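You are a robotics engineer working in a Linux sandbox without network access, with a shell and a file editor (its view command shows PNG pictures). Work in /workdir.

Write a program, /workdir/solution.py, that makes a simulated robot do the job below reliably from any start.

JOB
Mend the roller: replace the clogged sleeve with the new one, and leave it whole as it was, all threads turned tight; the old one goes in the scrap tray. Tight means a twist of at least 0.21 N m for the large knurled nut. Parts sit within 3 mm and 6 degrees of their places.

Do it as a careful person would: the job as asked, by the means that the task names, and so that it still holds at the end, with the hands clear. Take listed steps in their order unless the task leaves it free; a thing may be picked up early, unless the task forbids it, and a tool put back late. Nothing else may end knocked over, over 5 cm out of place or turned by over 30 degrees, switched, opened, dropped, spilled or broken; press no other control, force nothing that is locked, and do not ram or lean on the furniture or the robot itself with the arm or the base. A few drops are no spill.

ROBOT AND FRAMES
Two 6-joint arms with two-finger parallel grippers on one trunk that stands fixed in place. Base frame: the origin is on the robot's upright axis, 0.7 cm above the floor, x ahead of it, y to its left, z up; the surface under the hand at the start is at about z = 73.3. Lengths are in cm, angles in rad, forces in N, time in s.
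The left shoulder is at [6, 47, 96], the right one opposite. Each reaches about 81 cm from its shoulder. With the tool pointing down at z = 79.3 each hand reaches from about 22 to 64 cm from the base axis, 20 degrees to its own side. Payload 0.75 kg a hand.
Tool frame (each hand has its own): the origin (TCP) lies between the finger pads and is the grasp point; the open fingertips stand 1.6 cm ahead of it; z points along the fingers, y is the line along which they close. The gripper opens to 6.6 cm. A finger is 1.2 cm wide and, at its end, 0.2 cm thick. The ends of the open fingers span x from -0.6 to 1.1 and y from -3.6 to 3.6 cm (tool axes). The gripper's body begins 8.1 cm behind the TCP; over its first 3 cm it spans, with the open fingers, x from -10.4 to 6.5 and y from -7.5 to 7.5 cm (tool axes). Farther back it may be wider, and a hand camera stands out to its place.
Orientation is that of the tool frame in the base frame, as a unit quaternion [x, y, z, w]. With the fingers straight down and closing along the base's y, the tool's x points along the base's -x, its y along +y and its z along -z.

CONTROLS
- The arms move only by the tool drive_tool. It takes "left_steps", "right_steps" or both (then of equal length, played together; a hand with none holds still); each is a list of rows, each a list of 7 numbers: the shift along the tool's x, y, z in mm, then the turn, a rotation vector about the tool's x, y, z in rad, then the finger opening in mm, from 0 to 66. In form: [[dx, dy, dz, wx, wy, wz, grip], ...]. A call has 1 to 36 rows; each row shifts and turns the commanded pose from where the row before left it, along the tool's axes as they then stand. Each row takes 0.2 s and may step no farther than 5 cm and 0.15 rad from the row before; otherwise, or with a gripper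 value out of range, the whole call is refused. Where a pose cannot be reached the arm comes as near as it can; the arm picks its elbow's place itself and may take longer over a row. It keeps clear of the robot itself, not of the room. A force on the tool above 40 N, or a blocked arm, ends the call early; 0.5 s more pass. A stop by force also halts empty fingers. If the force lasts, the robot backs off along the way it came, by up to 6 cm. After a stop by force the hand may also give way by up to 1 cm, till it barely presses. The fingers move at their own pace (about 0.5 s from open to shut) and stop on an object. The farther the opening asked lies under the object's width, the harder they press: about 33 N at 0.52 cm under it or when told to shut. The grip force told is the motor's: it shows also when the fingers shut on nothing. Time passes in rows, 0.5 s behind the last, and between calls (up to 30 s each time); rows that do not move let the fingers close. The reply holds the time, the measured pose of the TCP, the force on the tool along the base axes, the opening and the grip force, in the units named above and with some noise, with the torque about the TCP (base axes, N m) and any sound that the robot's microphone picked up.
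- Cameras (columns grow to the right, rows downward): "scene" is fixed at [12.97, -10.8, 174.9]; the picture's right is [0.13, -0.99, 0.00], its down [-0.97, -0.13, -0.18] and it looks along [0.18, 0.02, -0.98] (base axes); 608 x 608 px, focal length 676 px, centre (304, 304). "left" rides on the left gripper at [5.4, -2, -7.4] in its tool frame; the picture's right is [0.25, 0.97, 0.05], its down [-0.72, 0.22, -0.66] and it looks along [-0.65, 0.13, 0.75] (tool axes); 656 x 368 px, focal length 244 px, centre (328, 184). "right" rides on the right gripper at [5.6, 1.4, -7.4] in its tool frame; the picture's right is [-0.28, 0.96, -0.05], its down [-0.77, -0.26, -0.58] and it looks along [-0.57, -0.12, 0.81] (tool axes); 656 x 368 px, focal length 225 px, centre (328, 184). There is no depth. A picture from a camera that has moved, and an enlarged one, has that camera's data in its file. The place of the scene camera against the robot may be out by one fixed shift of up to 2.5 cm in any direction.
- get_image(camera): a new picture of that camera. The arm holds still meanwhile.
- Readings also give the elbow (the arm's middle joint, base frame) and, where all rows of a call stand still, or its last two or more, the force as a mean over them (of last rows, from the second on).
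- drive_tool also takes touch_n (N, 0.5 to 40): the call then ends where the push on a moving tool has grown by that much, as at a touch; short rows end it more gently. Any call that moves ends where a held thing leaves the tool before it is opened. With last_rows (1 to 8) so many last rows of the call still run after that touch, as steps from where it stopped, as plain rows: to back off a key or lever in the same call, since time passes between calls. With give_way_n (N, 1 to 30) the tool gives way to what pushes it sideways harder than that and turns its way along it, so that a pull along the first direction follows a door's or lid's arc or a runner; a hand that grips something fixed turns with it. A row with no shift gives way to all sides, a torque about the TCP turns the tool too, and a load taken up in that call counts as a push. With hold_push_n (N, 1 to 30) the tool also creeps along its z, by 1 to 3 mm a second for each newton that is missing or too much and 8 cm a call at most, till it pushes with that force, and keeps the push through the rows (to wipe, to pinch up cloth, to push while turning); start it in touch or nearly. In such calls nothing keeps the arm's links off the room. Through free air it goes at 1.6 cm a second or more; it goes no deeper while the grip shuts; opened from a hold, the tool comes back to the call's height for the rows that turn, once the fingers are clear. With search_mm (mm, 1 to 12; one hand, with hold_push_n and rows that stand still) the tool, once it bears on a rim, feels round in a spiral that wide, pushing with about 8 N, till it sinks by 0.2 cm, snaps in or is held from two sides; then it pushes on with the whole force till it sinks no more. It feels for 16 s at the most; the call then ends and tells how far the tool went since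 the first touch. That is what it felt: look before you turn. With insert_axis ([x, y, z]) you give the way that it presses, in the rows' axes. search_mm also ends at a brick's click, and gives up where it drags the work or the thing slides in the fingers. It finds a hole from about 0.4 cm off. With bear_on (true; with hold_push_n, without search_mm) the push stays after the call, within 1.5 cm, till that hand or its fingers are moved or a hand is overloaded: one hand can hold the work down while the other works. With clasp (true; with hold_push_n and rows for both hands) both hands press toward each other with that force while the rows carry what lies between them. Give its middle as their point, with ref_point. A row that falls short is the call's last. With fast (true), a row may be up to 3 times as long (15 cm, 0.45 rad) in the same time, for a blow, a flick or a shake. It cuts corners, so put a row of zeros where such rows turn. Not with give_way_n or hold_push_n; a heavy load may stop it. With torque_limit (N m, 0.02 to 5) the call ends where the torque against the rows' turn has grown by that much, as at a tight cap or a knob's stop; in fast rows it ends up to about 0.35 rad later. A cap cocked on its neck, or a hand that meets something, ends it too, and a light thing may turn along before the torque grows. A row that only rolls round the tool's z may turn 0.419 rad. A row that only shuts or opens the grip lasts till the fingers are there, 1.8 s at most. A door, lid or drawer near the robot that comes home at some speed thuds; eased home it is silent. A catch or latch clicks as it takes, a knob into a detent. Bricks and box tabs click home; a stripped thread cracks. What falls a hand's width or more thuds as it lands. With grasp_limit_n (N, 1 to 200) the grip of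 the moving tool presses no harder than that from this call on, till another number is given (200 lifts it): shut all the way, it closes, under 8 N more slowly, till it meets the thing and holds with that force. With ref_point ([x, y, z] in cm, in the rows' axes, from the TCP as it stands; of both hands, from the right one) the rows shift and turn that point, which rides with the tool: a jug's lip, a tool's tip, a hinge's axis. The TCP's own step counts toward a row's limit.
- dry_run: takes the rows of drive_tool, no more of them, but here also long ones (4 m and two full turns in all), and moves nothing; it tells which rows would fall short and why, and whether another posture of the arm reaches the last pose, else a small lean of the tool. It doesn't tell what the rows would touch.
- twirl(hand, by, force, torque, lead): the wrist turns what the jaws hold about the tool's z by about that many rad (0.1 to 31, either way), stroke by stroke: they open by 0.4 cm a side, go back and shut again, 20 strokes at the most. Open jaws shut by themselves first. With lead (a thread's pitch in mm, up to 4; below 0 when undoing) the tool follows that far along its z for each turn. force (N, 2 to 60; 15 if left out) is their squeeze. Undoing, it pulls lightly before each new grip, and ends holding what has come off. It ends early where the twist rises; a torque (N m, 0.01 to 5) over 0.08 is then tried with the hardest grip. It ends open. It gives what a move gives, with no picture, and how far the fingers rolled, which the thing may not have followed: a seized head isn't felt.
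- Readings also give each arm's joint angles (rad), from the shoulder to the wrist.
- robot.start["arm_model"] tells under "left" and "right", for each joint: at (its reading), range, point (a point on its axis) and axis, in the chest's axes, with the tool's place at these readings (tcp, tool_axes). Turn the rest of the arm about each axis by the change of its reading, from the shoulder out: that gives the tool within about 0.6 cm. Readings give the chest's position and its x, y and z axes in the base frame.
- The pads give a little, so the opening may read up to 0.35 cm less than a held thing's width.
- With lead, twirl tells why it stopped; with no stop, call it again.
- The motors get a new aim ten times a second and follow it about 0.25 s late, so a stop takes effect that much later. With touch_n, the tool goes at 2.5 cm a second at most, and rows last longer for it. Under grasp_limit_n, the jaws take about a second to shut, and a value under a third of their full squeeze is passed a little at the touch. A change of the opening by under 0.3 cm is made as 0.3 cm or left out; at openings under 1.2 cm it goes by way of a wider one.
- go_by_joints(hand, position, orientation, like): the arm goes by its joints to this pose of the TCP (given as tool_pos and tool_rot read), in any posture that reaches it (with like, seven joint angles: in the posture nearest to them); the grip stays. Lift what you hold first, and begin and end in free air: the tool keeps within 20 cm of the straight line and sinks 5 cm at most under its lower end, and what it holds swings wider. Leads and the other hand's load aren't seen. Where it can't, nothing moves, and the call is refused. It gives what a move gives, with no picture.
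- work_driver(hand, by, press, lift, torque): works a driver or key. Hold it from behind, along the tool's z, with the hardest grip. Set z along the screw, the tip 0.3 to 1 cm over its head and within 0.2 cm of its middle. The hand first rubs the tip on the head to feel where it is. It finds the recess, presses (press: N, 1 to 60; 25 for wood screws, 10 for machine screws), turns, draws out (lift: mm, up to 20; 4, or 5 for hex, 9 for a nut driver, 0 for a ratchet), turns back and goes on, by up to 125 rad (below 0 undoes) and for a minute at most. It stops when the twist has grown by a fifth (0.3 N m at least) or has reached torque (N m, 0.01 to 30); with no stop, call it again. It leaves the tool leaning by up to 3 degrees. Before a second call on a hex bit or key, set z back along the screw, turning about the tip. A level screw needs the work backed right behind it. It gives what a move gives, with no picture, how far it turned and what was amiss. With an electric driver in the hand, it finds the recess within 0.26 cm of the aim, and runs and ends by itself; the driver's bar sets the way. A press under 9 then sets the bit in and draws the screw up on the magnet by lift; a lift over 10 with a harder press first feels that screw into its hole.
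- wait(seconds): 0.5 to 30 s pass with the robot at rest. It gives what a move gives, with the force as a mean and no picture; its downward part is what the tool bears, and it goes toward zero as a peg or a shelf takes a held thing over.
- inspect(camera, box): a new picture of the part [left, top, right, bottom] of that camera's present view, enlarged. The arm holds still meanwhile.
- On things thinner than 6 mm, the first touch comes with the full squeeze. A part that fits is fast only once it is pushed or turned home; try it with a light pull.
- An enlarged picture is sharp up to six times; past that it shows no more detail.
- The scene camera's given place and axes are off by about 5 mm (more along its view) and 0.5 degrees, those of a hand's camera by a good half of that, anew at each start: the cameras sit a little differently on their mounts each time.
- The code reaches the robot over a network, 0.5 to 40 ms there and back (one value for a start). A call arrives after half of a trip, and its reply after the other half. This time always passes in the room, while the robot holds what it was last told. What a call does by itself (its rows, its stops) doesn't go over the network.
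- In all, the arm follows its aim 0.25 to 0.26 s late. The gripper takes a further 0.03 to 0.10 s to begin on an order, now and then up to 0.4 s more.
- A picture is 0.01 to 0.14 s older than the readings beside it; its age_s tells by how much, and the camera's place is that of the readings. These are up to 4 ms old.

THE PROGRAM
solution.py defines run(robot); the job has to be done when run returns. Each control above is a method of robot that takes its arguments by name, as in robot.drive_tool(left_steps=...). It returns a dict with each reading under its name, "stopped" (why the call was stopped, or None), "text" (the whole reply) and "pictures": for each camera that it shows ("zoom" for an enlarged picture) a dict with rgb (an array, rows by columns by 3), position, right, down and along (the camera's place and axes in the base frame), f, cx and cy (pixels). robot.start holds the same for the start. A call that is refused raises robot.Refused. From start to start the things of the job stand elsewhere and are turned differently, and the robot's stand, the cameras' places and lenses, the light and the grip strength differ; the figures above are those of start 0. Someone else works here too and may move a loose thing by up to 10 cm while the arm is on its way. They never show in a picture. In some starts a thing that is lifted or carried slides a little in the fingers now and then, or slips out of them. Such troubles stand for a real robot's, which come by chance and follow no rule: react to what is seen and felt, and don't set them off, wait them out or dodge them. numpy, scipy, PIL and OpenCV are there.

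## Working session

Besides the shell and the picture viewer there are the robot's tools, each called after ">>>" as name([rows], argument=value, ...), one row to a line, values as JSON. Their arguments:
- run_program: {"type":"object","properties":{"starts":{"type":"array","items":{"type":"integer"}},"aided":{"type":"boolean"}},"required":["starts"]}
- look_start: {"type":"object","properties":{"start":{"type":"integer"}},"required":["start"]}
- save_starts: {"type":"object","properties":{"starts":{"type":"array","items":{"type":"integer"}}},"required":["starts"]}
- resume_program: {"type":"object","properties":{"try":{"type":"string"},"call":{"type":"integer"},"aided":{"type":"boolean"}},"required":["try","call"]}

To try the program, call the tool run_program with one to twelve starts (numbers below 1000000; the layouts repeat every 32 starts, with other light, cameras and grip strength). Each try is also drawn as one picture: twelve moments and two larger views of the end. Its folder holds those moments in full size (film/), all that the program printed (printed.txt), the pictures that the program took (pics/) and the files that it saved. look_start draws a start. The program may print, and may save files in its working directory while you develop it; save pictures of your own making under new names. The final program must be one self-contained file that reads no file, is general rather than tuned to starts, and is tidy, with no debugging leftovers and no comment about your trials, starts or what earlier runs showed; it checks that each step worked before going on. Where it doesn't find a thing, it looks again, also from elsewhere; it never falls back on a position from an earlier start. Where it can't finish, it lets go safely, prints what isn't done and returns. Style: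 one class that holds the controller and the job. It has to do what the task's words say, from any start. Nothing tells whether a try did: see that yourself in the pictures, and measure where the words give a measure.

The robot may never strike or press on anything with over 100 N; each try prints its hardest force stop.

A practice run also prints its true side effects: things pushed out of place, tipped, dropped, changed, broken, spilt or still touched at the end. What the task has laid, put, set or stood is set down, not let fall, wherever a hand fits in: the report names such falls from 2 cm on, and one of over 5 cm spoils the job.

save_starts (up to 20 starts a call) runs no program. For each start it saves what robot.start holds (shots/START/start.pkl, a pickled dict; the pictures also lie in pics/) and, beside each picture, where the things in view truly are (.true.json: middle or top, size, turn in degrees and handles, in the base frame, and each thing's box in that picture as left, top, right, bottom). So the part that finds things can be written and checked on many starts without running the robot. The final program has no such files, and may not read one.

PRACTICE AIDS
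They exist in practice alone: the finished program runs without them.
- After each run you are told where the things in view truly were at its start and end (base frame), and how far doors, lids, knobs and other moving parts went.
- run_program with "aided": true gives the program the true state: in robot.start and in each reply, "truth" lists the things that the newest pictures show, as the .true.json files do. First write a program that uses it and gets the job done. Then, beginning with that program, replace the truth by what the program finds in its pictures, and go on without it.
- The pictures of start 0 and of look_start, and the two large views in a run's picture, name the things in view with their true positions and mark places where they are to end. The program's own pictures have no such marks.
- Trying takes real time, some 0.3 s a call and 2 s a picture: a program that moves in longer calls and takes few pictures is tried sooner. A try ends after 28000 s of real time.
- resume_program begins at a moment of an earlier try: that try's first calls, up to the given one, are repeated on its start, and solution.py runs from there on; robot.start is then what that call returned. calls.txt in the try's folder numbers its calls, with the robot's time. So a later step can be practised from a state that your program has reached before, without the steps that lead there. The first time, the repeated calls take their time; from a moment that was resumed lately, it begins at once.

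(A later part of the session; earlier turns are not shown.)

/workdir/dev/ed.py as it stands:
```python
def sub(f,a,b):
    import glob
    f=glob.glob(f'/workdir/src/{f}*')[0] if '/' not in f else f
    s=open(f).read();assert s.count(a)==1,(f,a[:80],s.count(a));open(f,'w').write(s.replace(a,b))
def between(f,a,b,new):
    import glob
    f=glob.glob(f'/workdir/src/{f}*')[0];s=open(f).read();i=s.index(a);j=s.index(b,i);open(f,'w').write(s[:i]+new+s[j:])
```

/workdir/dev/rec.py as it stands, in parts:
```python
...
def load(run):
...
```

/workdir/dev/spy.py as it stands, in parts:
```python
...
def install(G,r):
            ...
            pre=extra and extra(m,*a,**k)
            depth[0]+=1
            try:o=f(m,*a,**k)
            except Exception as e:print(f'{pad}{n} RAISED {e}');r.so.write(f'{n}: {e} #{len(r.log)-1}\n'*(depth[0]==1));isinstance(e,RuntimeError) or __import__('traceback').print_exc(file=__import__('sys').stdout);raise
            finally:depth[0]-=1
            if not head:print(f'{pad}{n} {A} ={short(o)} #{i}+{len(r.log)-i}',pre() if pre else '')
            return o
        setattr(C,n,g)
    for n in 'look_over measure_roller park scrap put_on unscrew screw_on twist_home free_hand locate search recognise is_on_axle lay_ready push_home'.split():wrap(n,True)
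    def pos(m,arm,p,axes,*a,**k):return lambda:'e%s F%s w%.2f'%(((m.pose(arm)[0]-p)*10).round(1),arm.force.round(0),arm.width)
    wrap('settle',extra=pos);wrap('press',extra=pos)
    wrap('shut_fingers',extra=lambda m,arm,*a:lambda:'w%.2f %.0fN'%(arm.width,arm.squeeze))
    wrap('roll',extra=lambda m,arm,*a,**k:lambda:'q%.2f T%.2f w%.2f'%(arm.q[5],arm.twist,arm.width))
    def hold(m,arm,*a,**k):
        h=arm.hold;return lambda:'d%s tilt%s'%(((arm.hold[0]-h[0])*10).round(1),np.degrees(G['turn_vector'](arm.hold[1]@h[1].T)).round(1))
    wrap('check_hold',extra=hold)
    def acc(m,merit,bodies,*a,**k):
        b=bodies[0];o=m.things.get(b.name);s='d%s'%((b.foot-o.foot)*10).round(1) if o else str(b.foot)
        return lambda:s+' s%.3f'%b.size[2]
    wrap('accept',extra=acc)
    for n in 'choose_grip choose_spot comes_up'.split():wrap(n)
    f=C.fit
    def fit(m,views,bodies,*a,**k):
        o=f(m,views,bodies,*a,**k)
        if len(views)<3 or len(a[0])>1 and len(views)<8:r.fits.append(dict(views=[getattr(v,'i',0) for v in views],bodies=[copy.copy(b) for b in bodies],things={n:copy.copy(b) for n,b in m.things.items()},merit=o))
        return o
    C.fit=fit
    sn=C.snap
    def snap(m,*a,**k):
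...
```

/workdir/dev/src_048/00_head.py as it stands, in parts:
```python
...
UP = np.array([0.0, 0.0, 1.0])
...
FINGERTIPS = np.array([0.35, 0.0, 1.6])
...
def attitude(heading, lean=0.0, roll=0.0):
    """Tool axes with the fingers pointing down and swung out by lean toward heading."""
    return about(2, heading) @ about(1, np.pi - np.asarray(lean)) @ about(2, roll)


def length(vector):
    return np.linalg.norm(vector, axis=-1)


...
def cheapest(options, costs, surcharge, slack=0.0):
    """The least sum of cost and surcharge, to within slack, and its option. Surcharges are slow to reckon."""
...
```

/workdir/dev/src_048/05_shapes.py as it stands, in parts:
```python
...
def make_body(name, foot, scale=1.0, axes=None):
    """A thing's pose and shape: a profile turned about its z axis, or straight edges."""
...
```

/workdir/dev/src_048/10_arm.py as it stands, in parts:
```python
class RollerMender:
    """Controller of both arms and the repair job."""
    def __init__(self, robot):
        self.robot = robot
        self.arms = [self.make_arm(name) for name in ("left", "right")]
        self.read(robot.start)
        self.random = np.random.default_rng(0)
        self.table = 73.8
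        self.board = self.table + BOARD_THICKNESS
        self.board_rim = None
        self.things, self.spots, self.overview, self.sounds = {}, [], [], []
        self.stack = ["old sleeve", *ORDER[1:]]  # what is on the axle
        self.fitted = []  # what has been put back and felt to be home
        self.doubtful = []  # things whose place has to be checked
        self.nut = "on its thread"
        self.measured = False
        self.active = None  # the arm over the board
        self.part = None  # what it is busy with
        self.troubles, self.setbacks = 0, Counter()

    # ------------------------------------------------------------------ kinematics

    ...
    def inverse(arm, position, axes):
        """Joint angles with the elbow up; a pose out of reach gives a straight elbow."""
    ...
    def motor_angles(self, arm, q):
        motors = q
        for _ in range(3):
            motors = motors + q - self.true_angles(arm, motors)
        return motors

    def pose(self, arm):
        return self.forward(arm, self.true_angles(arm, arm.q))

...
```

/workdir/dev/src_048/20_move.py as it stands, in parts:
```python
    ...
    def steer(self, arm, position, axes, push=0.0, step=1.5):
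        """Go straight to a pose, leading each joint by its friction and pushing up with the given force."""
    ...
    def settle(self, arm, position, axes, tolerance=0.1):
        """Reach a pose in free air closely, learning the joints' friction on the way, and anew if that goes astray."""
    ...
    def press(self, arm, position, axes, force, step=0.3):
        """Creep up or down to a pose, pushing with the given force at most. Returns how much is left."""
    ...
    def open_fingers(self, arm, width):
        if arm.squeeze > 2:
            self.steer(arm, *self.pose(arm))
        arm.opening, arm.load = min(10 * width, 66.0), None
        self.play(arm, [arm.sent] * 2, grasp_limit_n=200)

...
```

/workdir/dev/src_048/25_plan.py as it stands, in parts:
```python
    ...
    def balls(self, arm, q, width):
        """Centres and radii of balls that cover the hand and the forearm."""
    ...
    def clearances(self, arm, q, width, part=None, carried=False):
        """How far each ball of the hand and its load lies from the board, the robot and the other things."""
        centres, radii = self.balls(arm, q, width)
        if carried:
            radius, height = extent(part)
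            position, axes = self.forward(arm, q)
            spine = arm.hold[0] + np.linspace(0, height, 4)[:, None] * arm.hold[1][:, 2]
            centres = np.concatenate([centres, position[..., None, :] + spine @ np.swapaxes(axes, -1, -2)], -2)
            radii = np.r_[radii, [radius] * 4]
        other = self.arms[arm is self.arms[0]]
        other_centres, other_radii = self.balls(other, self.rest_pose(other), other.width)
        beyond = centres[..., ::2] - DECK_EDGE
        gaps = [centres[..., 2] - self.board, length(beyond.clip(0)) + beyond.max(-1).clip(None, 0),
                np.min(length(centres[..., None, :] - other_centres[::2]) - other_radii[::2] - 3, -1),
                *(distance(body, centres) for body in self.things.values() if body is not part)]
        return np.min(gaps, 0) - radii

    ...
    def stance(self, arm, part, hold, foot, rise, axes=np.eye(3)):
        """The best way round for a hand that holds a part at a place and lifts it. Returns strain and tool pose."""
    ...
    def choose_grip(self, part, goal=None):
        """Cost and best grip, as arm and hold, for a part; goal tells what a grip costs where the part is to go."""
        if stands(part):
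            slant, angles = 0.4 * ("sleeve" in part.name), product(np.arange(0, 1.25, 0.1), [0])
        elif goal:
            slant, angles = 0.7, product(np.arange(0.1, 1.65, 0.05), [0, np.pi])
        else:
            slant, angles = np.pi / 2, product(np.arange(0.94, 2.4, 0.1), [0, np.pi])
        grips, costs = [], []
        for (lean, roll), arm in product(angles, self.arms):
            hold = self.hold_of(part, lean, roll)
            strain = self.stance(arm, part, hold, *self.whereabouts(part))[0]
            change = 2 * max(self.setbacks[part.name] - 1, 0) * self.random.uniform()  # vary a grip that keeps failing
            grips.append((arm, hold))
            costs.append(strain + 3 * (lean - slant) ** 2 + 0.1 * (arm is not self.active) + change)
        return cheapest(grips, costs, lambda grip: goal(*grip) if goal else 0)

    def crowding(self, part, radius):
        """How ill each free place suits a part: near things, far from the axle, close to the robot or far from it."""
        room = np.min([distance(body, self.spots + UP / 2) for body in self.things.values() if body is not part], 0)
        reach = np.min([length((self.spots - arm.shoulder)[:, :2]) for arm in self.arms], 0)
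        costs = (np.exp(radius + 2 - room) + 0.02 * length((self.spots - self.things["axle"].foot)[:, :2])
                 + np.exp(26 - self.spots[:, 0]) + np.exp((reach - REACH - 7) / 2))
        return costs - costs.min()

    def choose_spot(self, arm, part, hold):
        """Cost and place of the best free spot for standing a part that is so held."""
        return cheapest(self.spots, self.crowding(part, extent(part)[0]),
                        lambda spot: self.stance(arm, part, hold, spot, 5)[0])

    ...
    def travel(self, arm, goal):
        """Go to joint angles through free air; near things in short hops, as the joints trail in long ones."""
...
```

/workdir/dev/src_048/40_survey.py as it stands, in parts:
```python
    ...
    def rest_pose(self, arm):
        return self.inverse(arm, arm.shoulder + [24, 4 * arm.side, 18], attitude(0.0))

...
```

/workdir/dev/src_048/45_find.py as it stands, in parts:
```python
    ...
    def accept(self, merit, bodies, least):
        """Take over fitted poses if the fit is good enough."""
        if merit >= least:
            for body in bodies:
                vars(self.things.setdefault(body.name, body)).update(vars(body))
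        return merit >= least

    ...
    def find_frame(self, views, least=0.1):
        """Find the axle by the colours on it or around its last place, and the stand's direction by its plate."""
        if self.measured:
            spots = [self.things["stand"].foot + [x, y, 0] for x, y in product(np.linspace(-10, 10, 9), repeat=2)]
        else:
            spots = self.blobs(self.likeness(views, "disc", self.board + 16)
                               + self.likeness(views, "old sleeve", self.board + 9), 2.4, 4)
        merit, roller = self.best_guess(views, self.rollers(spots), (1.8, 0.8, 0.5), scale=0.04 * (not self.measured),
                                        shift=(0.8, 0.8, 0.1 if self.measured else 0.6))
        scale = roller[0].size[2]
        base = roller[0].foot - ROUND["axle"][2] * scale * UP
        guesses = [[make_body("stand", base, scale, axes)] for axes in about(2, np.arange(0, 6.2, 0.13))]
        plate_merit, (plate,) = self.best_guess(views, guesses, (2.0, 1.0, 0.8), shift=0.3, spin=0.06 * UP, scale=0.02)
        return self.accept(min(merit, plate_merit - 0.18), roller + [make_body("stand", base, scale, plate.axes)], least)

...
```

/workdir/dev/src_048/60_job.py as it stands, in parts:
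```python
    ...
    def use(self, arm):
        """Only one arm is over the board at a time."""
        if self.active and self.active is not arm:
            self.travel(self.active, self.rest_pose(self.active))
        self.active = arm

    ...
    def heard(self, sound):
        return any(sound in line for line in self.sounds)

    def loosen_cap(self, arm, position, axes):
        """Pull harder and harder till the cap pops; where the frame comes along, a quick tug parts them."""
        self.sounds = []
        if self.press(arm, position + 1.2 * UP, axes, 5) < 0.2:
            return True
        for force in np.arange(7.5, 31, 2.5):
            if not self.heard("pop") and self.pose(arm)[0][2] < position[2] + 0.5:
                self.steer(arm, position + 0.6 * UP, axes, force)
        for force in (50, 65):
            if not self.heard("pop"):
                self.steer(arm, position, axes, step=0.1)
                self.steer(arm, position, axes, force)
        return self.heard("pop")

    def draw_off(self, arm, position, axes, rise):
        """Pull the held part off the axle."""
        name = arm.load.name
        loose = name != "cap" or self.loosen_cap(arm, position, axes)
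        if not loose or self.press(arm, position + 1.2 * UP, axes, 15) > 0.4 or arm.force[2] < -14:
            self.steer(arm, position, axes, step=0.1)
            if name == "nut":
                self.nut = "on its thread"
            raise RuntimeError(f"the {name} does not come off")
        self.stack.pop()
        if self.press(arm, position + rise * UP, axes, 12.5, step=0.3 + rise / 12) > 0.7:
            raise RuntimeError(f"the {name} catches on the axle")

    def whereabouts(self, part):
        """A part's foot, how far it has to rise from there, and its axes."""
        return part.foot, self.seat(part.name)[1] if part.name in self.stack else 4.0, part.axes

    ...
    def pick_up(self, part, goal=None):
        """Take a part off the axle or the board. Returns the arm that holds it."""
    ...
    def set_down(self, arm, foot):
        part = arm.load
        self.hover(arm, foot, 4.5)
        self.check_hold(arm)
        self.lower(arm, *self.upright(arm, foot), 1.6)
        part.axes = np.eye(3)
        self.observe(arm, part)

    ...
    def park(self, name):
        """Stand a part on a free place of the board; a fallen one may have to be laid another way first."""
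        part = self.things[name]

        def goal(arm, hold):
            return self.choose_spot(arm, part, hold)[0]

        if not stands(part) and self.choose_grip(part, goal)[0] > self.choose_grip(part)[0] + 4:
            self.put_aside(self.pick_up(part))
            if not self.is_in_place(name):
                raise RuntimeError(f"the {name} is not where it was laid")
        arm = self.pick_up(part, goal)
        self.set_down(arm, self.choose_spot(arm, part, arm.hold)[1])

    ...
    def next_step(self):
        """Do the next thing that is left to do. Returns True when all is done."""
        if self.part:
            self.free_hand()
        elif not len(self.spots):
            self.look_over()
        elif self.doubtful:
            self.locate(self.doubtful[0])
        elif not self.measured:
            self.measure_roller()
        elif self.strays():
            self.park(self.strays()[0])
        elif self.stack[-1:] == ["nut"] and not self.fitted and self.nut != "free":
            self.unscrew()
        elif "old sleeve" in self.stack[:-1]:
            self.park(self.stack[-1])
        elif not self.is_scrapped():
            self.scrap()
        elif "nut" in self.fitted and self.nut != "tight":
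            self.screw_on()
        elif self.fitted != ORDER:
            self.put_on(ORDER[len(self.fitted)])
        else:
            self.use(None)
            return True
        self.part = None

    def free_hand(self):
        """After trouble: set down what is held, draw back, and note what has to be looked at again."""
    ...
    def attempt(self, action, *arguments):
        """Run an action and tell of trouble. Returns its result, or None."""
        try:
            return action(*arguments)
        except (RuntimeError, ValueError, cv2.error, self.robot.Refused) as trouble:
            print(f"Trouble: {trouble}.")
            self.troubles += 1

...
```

View /workdir/runs/050_start157/film.png

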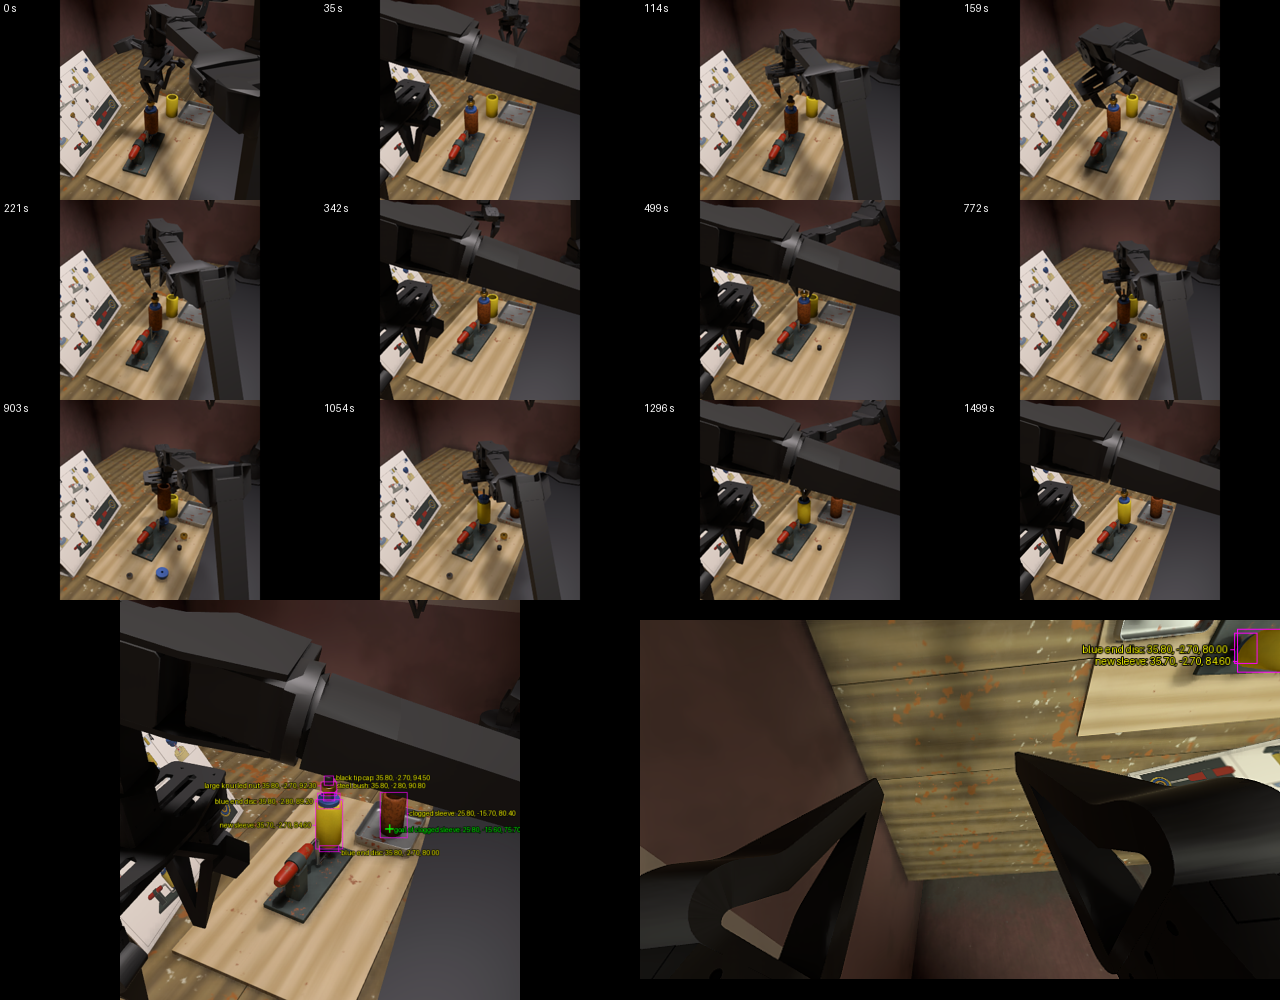

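```bash
cd /workdir/dev; export OMP_NUM_THREADS=1 OPENBLAS_NUM_THREADS=1; python3 - <<'E'
from ed import *
sub('45','''        return self.accept(min(merit, plate_merit - 0.18), roller + [make_body("stand", base, scale, plate.axes)], least)''','''        stand = make_body("stand", base, scale, plate.axes)
        return self.accept(min(merit, plate_merit - 0.18), roller + [stand], least)''')
sub('10','''        self.part = None  # what it is busy with
''','''        self.part = None  # what it is busy with
        self.helper = None  # the arm that holds the stand down for it
        self.berths = {}  # joint angles of an arm that waits elsewhere than in its rest pose
''')
sub('25','''self.balls(other, self.rest_pose(other), other.width)''','''self.balls(other, self.berths.get(other.name, self.rest_pose(other)), other.width)''')
sub('25','''        for (lean, roll), arm in product(angles, self.arms):''','''        for (lean, roll), arm in product(angles, [arm for arm in self.arms if arm.name not in self.berths]):''')
sub('25','''    def crowding(self''','''    def choose_helper(self):
        """Cost, arm and tool pose for fingertips on the stand's plate that leave the other hand room for the cap."""
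        stand = self.things["stand"]
        poses, costs = [], []
        for arm, x, y, lean in product(self.arms, (-2.7, 0, 3, 5, 7), (-3, 3), np.arange(0.4, 1.25, 0.1)):
            spot = make_body("spot", stand.foot + stand.axes @ (stand.size * [x, y, 0.8]))
            strain, *pose = self.stance(arm, spot, (FINGERTIPS, attitude(0.0, lean).T), spot.foot, 1.5)
            poses.append((arm, *pose))
            costs.append(strain + 0.3 * x)

        def hindrance(pose):
            trial = copy(self)
            trial.berths = {pose[0].name: self.inverse(*pose)}
            return trial.choose_grip(self.things["cap"])[0]

        return cheapest(poses, costs, hindrance)

    def crowding(self''')
between('60','''    def loosen_cap''','''    def draw_off''','''    def hold_stand(self):
        """Bear down on the stand with one hand, so that a tight cap does not lift it."""
        cost, (arm, position, axes) = self.choose_helper()
        if cost > 60:
            raise RuntimeError("no hand can hold the stand down")
        self.use(arm)
        self.helper, self.active, self.berths = arm, None, {arm.name: self.inverse(arm, position, axes)}
        self.open_fingers(arm, 1.2)
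        self.travel(arm, self.inverse(arm, position - 3 * axes[:, 2], axes))
        self.settle(arm, position + 1.2 * UP, axes, 0.15)
        if self.press(arm, position - 1.5 * UP, axes, 15) < 0.2:
            raise RuntimeError("the fingertips missed the stand")

    def release_stand(self):
        arm = self.helper
        if arm:
            self.berths = {other.name: other.q for other in self.arms if other is not arm}
            position, axes = self.pose(arm)
            self.steer(arm, position - 3 * axes[:, 2], axes, step=0.5)
            self.travel(arm, self.rest_pose(arm))
            self.open_fingers(arm, 6.6)
            self.helper, self.berths = None, {}

    def loosen_cap(self, arm, position, axes):
        """Pull harder and harder till the cap pops or the frame comes along. Returns whether the cap is loose."""
        self.sounds = []
        if self.press(arm, position + 1.2 * UP, axes, 5) < 0.2:
            return True
        for force in np.arange(7.5, 41, 2.5):
            if not self.heard("pop") and self.pose(arm)[0][2] < position[2] + 0.5 and length(arm.force) < 35:
                self.steer(arm, position + 0.6 * UP, axes, force)
        return self.heard("pop")

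''')
sub('60','''        arm = self.pick_up(part, goal)
        self.set_down(''','''        if name == "cap" and name in self.stack and self.setbacks[name]:
            self.hold_stand()
        arm = self.pick_up(part, goal)
        self.release_stand()
        self.set_down(''')
sub('60','''        if self.part:
            self.free_hand()
        elif not len''','''        self.release_stand()
        if self.part:
            self.free_hand()
        elif not len''')
sub('60','''        for _ in range(3):
            if self.part:
                self.attempt(self.free_hand)''','''        for _ in range(3):
            self.attempt(self.release_stand)
            if self.part:
                self.attempt(self.free_hand)''')
sub('/workdir/dev/spy.py','lay_ready push_home','hold_stand release_stand push_home')
sub('/workdir/dev/spy.py','choose_grip choose_spot comes_up','choose_grip choose_helper loosen_cap comes_up')
E
cat > c24.py <<'E'
from off import *
R={int(f.split('start')[1][:-4])%32:f for f in sorted(glob.glob('sv/*.pkl'))}
for k in sorted(R)[int(sys.argv[1])::2]:
    m=RollerMender.__new__(RollerMender);vars(m).update(pickle.load(open(R[k],'rb')));m.berths={};m.helper=None;m.setbacks['cap']=1;t=time.time()
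    c,(arm,p,a)=m.choose_helper();t=time.time()-t;st=m.things['stand'];q=m.inverse(arm,p,a);m.berths={arm.name:q};cap=m.things['cap'];arm.width=1.2
    c2,(w,h)=m.choose_grip(cap,lambda a,h:m.choose_spot(a,cap,h)[0]);_,p2,a2=m.stance(w,cap,h,*m.whereabouts(cap));q2=m.inverse(w,p2,a2)
    C,r=m.balls(arm,q,1.2);C2,r2=m.balls(w,q2,6.6);m.berths={}
    print(k,'%.1f'%c,arm.name,((p+a@FINGERTIPS-st.foot)@st.axes)[:2].round(),'lean %.1f'%np.arccos(-a[2,2]),q[3:],'room %.1f'%m.clearances(arm,q,1.2)[10:].min(),'| %.1f lean %.1f gap %.1f  %.0fs'%(c2,np.arccos(-a2[2,2]),(length(C[:,None]-C2)-r[:,None]-r2).min(),t),flush=True)
E
python3 c24.py 0 > a.txt 2>&1 & python3 c24.py 1 > b.txt 2>&1; wait; cat a.txt b.txt
```

```text
0 1.6 right [-3. -3.] lean 0.8 [ 0.87  1.21 -2.06] room 1.0 | 1.1 lean 0.3 gap 4.5  1s
2 2.1 left [-3.  3.] lean 0.8 [ 0.89  1.18 -1.93] room 0.5 | 1.1 lean 0.3 gap 4.2  1s
4 2.2 left [-3.  3.] lean 0.9 [ 1.12  0.73 -1.64] room 1.0 | 0.8 lean 0.0 gap 4.8  1s
6 2.8 left [-3.  3.] lean 0.8 [ 0.73  1.52 -2.15] room 0.7 | 2.4 lean 0.3 gap 4.9  1s
8 1.6 right [-3. -3.] lean 0.8 [ 0.87  1.23 -1.95] room 0.7 | 0.6 lean 0.2 gap 5.2  1s
10 1.9 right [-3.  3.] lean 0.8 [ 1.    0.38 -1.3 ] room 0.4 | 0.6 lean 0.1 gap 3.4  1s
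12 2.4 right [-3. -3.] lean 0.8 [ 0.85  1.25 -2.03] room 0.9 | 1.7 lean 0.6 gap 4.5  1s
14 2.7 right [-3.  3.] lean 0.9 [-1.08  0.97  1.82] room 1.0 | 0.9 lean 0.2 gap 3.9  1s
16 4.4 right [-3.  3.] lean 0.8 [-0.56  0.48  0.75] room 0.3 | 0.8 lean 0.2 gap 3.6  1s
18 1.8 right [-3. -3.] lean 0.8 [ 0.93  1.03 -1.79] room 0.7 | 0.5 lean 0.1 gap 5.1  1s
20 2.2 left [-3.  3.] lean 0.8 [ 0.84  1.29 -2.  ] room 0.5 | 3.4 lean 0.4 gap 5.0  1s
22 2.3 right [-3.  3.] lean 0.8 [-1.22  0.55  1.74] room 1.1 | 0.8 lean 0.0 gap 4.6  1s
24 2.6 right [-3.  3.] lean 0.8 [ 1.15  0.59 -1.69] room 0.4 | 0.7 lean 0.1 gap 4.0  1s
26 2.0 right [-3. -3.] lean 0.8 [ 0.89  1.16 -1.9 ] room 0.5 | 0.6 lean 0.2 gap 6.1  1s
28 2.4 left [-3.  3.] lean 0.8 [ 0.85  1.27 -2.  ] room 0.4 | 1.2 lean 0.4 gap 4.7  1s
30 2.2 left [-3.  3.] lean 0.8 [ 0.83  1.31 -2.03] room 0.4 | 0.8 lean 0.3 gap 4.9  1s
1 2.4 right [-3.  3.] lean 0.8 [ 1.18  0.41 -1.55] room 0.4 | 0.8 lean 0.2 gap 4.6  1s
3 2.2 left [-3.  3.] lean 0.8 [ 0.84  1.28 -1.97] room 0.5 | 24.1 lean 0.8 gap 1.5  1s
5 1.6 right [-3.  3.] lean 0.8 [-1.    0.7   1.55] room 0.6 | 0.7 lean 0.0 gap 4.0  1s
7 1.7 right [-3. -3.] lean 0.8 [ 0.89  1.17 -1.97] room 0.8 | 0.8 lean 0.3 gap 5.2  1s
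9 2.2 left [-3.  3.] lean 0.9 [ 1.14  0.72 -1.65] room 1.0 | 0.6 lean 0.0 gap 4.7  1s
11 1.8 right [-3. -3.] lean 0.8 [ 0.88  1.19 -1.97] room 0.5 | 1.3 lean 0.3 gap 5.3  1s
13 2.7 right [-3.  3.] lean 0.9 [-1.05  1.08  1.91] room 0.7 | 1.0 lean 0.2 gap 3.9  1s
15 2.1 right [-3. -3.] lean 0.8 [ 0.89  1.16 -1.91] room 0.4 | 0.7 lean 0.3 gap 5.6  1s
17 2.0 right [-3. -3.] lean 0.8 [ 0.98  0.89 -1.7 ] room 0.4 | 0.5 lean 0.1 gap 5.6  1s
19 1.9 right [-3. -3.] lean 0.8 [ 0.96  0.8  -1.56] room 0.4 | 0.5 lean 0.1 gap 4.7  1s
21 1.4 right [-3. -3.] lean 0.8 [ 0.92  1.12 -1.94] room 0.9 | 0.6 lean 0.2 gap 4.9  1s
23 2.4 right [-3. -3.] lean 0.8 [ 0.94  0.85 -1.58] room 0.1 | 0.5 lean 0.2 gap 5.0  1s
25 2.3 right [-3.  3.] lean 0.8 [-1.04  0.81  1.77] room 0.3 | 0.9 lean 0.2 gap 4.5  1s
27 1.9 right [-2.  3.] lean 0.9 [-1.08  0.98  1.83] room 1.1 | 0.9 lean 0.2 gap 4.5  1s
29 1.3 right [-3. -3.] lean 0.8 [ 0.9   1.14 -1.83] room 1.1 | 0.7 lean 0.2 gap 4.5  1s
31 1.9 right [-3.  3.] lean 0.8 [-0.99  0.94  1.84] room 0.6 | 0.7 lean 0.2 gap 4.4  1s
```

```bash
cd /workdir; ls src dev | head -120; wc -l src/*.py solution.py; cat dev/build.sh; cat dev/jm.py; cat dev/jd.py
```

```text
dev:
__pycache__
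a.txt
an1.py
an2.py
an3.py
an4.py
an5.py
b.txt
build.sh
c1.py
c10.py
c11.py
c12.py
c13.py
c14.py
c15.py
c16.py
c17.py
c18.py
c19.py
c2.py
c20.py
c21.py
c22.py
c23.py
c24.py
c3.py
c4.py
c5.py
c6.py
c7.py
c8.py
c9.py
cal.py
e1.py
e10.py
e2.py
e3.py
e4.py
e5.py
e6.py
e7.py
e8.py
e9.py
ed.py
end042.png
ev.py
exp010.py
final_042.py
final_047.py
final_048.py
fing.pkl
fing.py
fing2.py
fing3.py
free.py
free2.py
free_021_start0.pkl
free_021_start1.pkl
free_022_start12.pkl
free_022_start15.pkl
free_022_start16.pkl
free_022_start24.pkl
free_022_start26.pkl
free_022_start29.pkl
free_022_start4.pkl
free_022_start9.pkl
head.py
head2.py
head3.py
j1.py
j2.py
j3.py
jd.py
jm.py
jp.py
lib.py
m.png
m157.png
m_009_start11.pkl
m_009_start2.pkl
m_009_start4.pkl
mont.py
nut.py
o.sh
off.py
ov.py
pm.py
puts.py
reach.py
rec.py
reg.py
reg0.py
rs.py
sc.py
scenes0.png
scenes12.png
scenes18.png
scenes6.png
seg.py
spy.py
src_026
src_030
src_035
src_036
src_040
src_041
src_046
src_048
summ.py
summ.txt
sv
sv_a.txt
sv_b.txt
t1.py
t2.py
t3.py
t4.py
tomo.py
   113 src/00_head.py
    91 src/05_shapes.py
   106 src/10_arm.py
    96 src/20_move.py
   155 src/25_plan.py
    66 src/30_camera.py
    88 src/35_edges.py
   135 src/40_survey.py
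   266 src/45_find.py
   453 src/60_job.py
  1525 solution.py
  3094 total
cd /workdir; cat src/*.py > solution.py
if [ -n "$1" ]; then printf "\nimport sys;sys.path.insert(0,'/workdir/dev')\nfrom rec import *\ndef run(robot): harness(robot,job)\n" >> solution.py; cat $1 >> solution.py; fi
def job(r):
    import spy
    spy.install(globals(),r)
    m=RollerMender(r);m.mend();print('END',m.fitted==ORDER,m.troubles,file=r.so)
def job(r):
    """drop test: lets each part fall once in mid carry"""
    import spy
    C=RollerMender;hv=C.hover;done=set();rg=np.random.default_rng(int(abs(r.start['left_tool_pos'][0])*1000))
    def hover(m,arm,foot,rise,axes=np.eye(3)):
        n=arm.load.name
        if n not in done:
            done.add(n);p,a=m.pose(arm);_,g,ga=m.stance(arm,arm.load,arm.hold,foot,rise)
            u=rg.uniform(.5,1);g=p+u*(g-p);g[2]=p[2];m.steer(arm,g,a)
            if u>.75:m.steer(arm,g-rg.uniform(0,.7)*(arm.load.foot[2]-m.board)*UP,a)
            print('DROP',n,arm.load.foot);arm.opening=66.;m.play(arm,[arm.sent]*4);arm.opening=0.;m.play(arm,[arm.sent]*4)
        return hv(m,arm,foot,rise,axes)
    C.hover=hover
    def stop(m,n):raise SystemExit
    C.put_on=stop
    spy.install(globals(),r)
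    m=C(r);m.troubles=-10
    try:m.mend()
    except SystemExit:print('ALL PARKED',file=r.so)
```

```bash
cd /workdir; diff -r dev/src_048 src | head -300
```

```text
diff -r dev/src_048/10_arm.py src/10_arm.py
19a20,21
>         self.helper = None  # the arm that holds the stand down for it
>         self.berths = {}  # joint angles of an arm that waits elsewhere than in its rest pose
diff -r dev/src_048/25_plan.py src/25_plan.py
23c23
<         other_centres, other_radii = self.balls(other, self.rest_pose(other), other.width)
---
>         other_centres, other_radii = self.balls(other, self.berths.get(other.name, self.rest_pose(other)), other.width)
75c75
<         for (lean, roll), arm in product(angles, self.arms):
---
>         for (lean, roll), arm in product(angles, [arm for arm in self.arms if arm.name not in self.berths]):
81a82,98
> 
>     def choose_helper(self):
>         """Cost, arm and tool pose for fingertips on the stand's plate that leave the other hand room for the cap."""
>         stand = self.things["stand"]
>         poses, costs = [], []
>         for arm, x, y, lean in product(self.arms, (-2.7, 0, 3, 5, 7), (-3, 3), np.arange(0.4, 1.25, 0.1)):
>             spot = make_body("spot", stand.foot + stand.axes @ (stand.size * [x, y, 0.8]))
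>             strain, *pose = self.stance(arm, spot, (FINGERTIPS, attitude(0.0, lean).T), spot.foot, 1.5)
>             poses.append((arm, *pose))
>             costs.append(strain + 0.3 * x)
> 
>         def hindrance(pose):
>             trial = copy(self)
>             trial.berths = {pose[0].name: self.inverse(*pose)}
>             return trial.choose_grip(self.things["cap"])[0]
> 
>         return cheapest(poses, costs, hindrance)
diff -r dev/src_048/45_find.py src/45_find.py
64c64,65
<         return self.accept(min(merit, plate_merit - 0.18), roller + [make_body("stand", base, scale, plate.axes)], least)
---
>         stand = make_body("stand", base, scale, plate.axes)
>         return self.accept(min(merit, plate_merit - 0.18), roller + [stand], least)
diff -r dev/src_048/60_job.py src/60_job.py
41a42,64
>     def hold_stand(self):
>         """Bear down on the stand with one hand, so that a tight cap does not lift it."""
>         cost, (arm, position, axes) = self.choose_helper()
>         if cost > 60:
>             raise RuntimeError("no hand can hold the stand down")
>         self.use(arm)
>         self.helper, self.active, self.berths = arm, None, {arm.name: self.inverse(arm, position, axes)}
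>         self.open_fingers(arm, 1.2)
>         self.travel(arm, self.inverse(arm, position - 3 * axes[:, 2], axes))
>         self.settle(arm, position + 1.2 * UP, axes, 0.15)
>         if self.press(arm, position - 1.5 * UP, axes, 15) < 0.2:
>             raise RuntimeError("the fingertips missed the stand")
> 
>     def release_stand(self):
>         arm = self.helper
>         if arm:
>             self.berths = {other.name: other.q for other in self.arms if other is not arm}
>             position, axes = self.pose(arm)
>             self.steer(arm, position - 3 * axes[:, 2], axes, step=0.5)
>             self.travel(arm, self.rest_pose(arm))
>             self.open_fingers(arm, 6.6)
>             self.helper, self.berths = None, {}
> 
43c66
<         """Pull harder and harder till the cap pops; where the frame comes along, a quick tug parts them."""
---
>         """Pull harder and harder till the cap pops or the frame comes along. Returns whether the cap is loose."""
47,48c70,71
<         for force in np.arange(7.5, 31, 2.5):
<             if not self.heard("pop") and self.pose(arm)[0][2] < position[2] + 0.5:
---
>         for force in np.arange(7.5, 41, 2.5):
>             if not self.heard("pop") and self.pose(arm)[0][2] < position[2] + 0.5 and length(arm.force) < 35:
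50,53d72
<         for force in (50, 65):
<             if not self.heard("pop"):
<                 self.steer(arm, position, axes, step=0.1)
<                 self.steer(arm, position, axes, force)
305a325,326
>         if name == "cap" and name in self.stack and self.setbacks[name]:
>             self.hold_stand()
306a328
>         self.release_stand()
349a372
>         self.release_stand()
417a441
>             self.attempt(self.release_stand)
```

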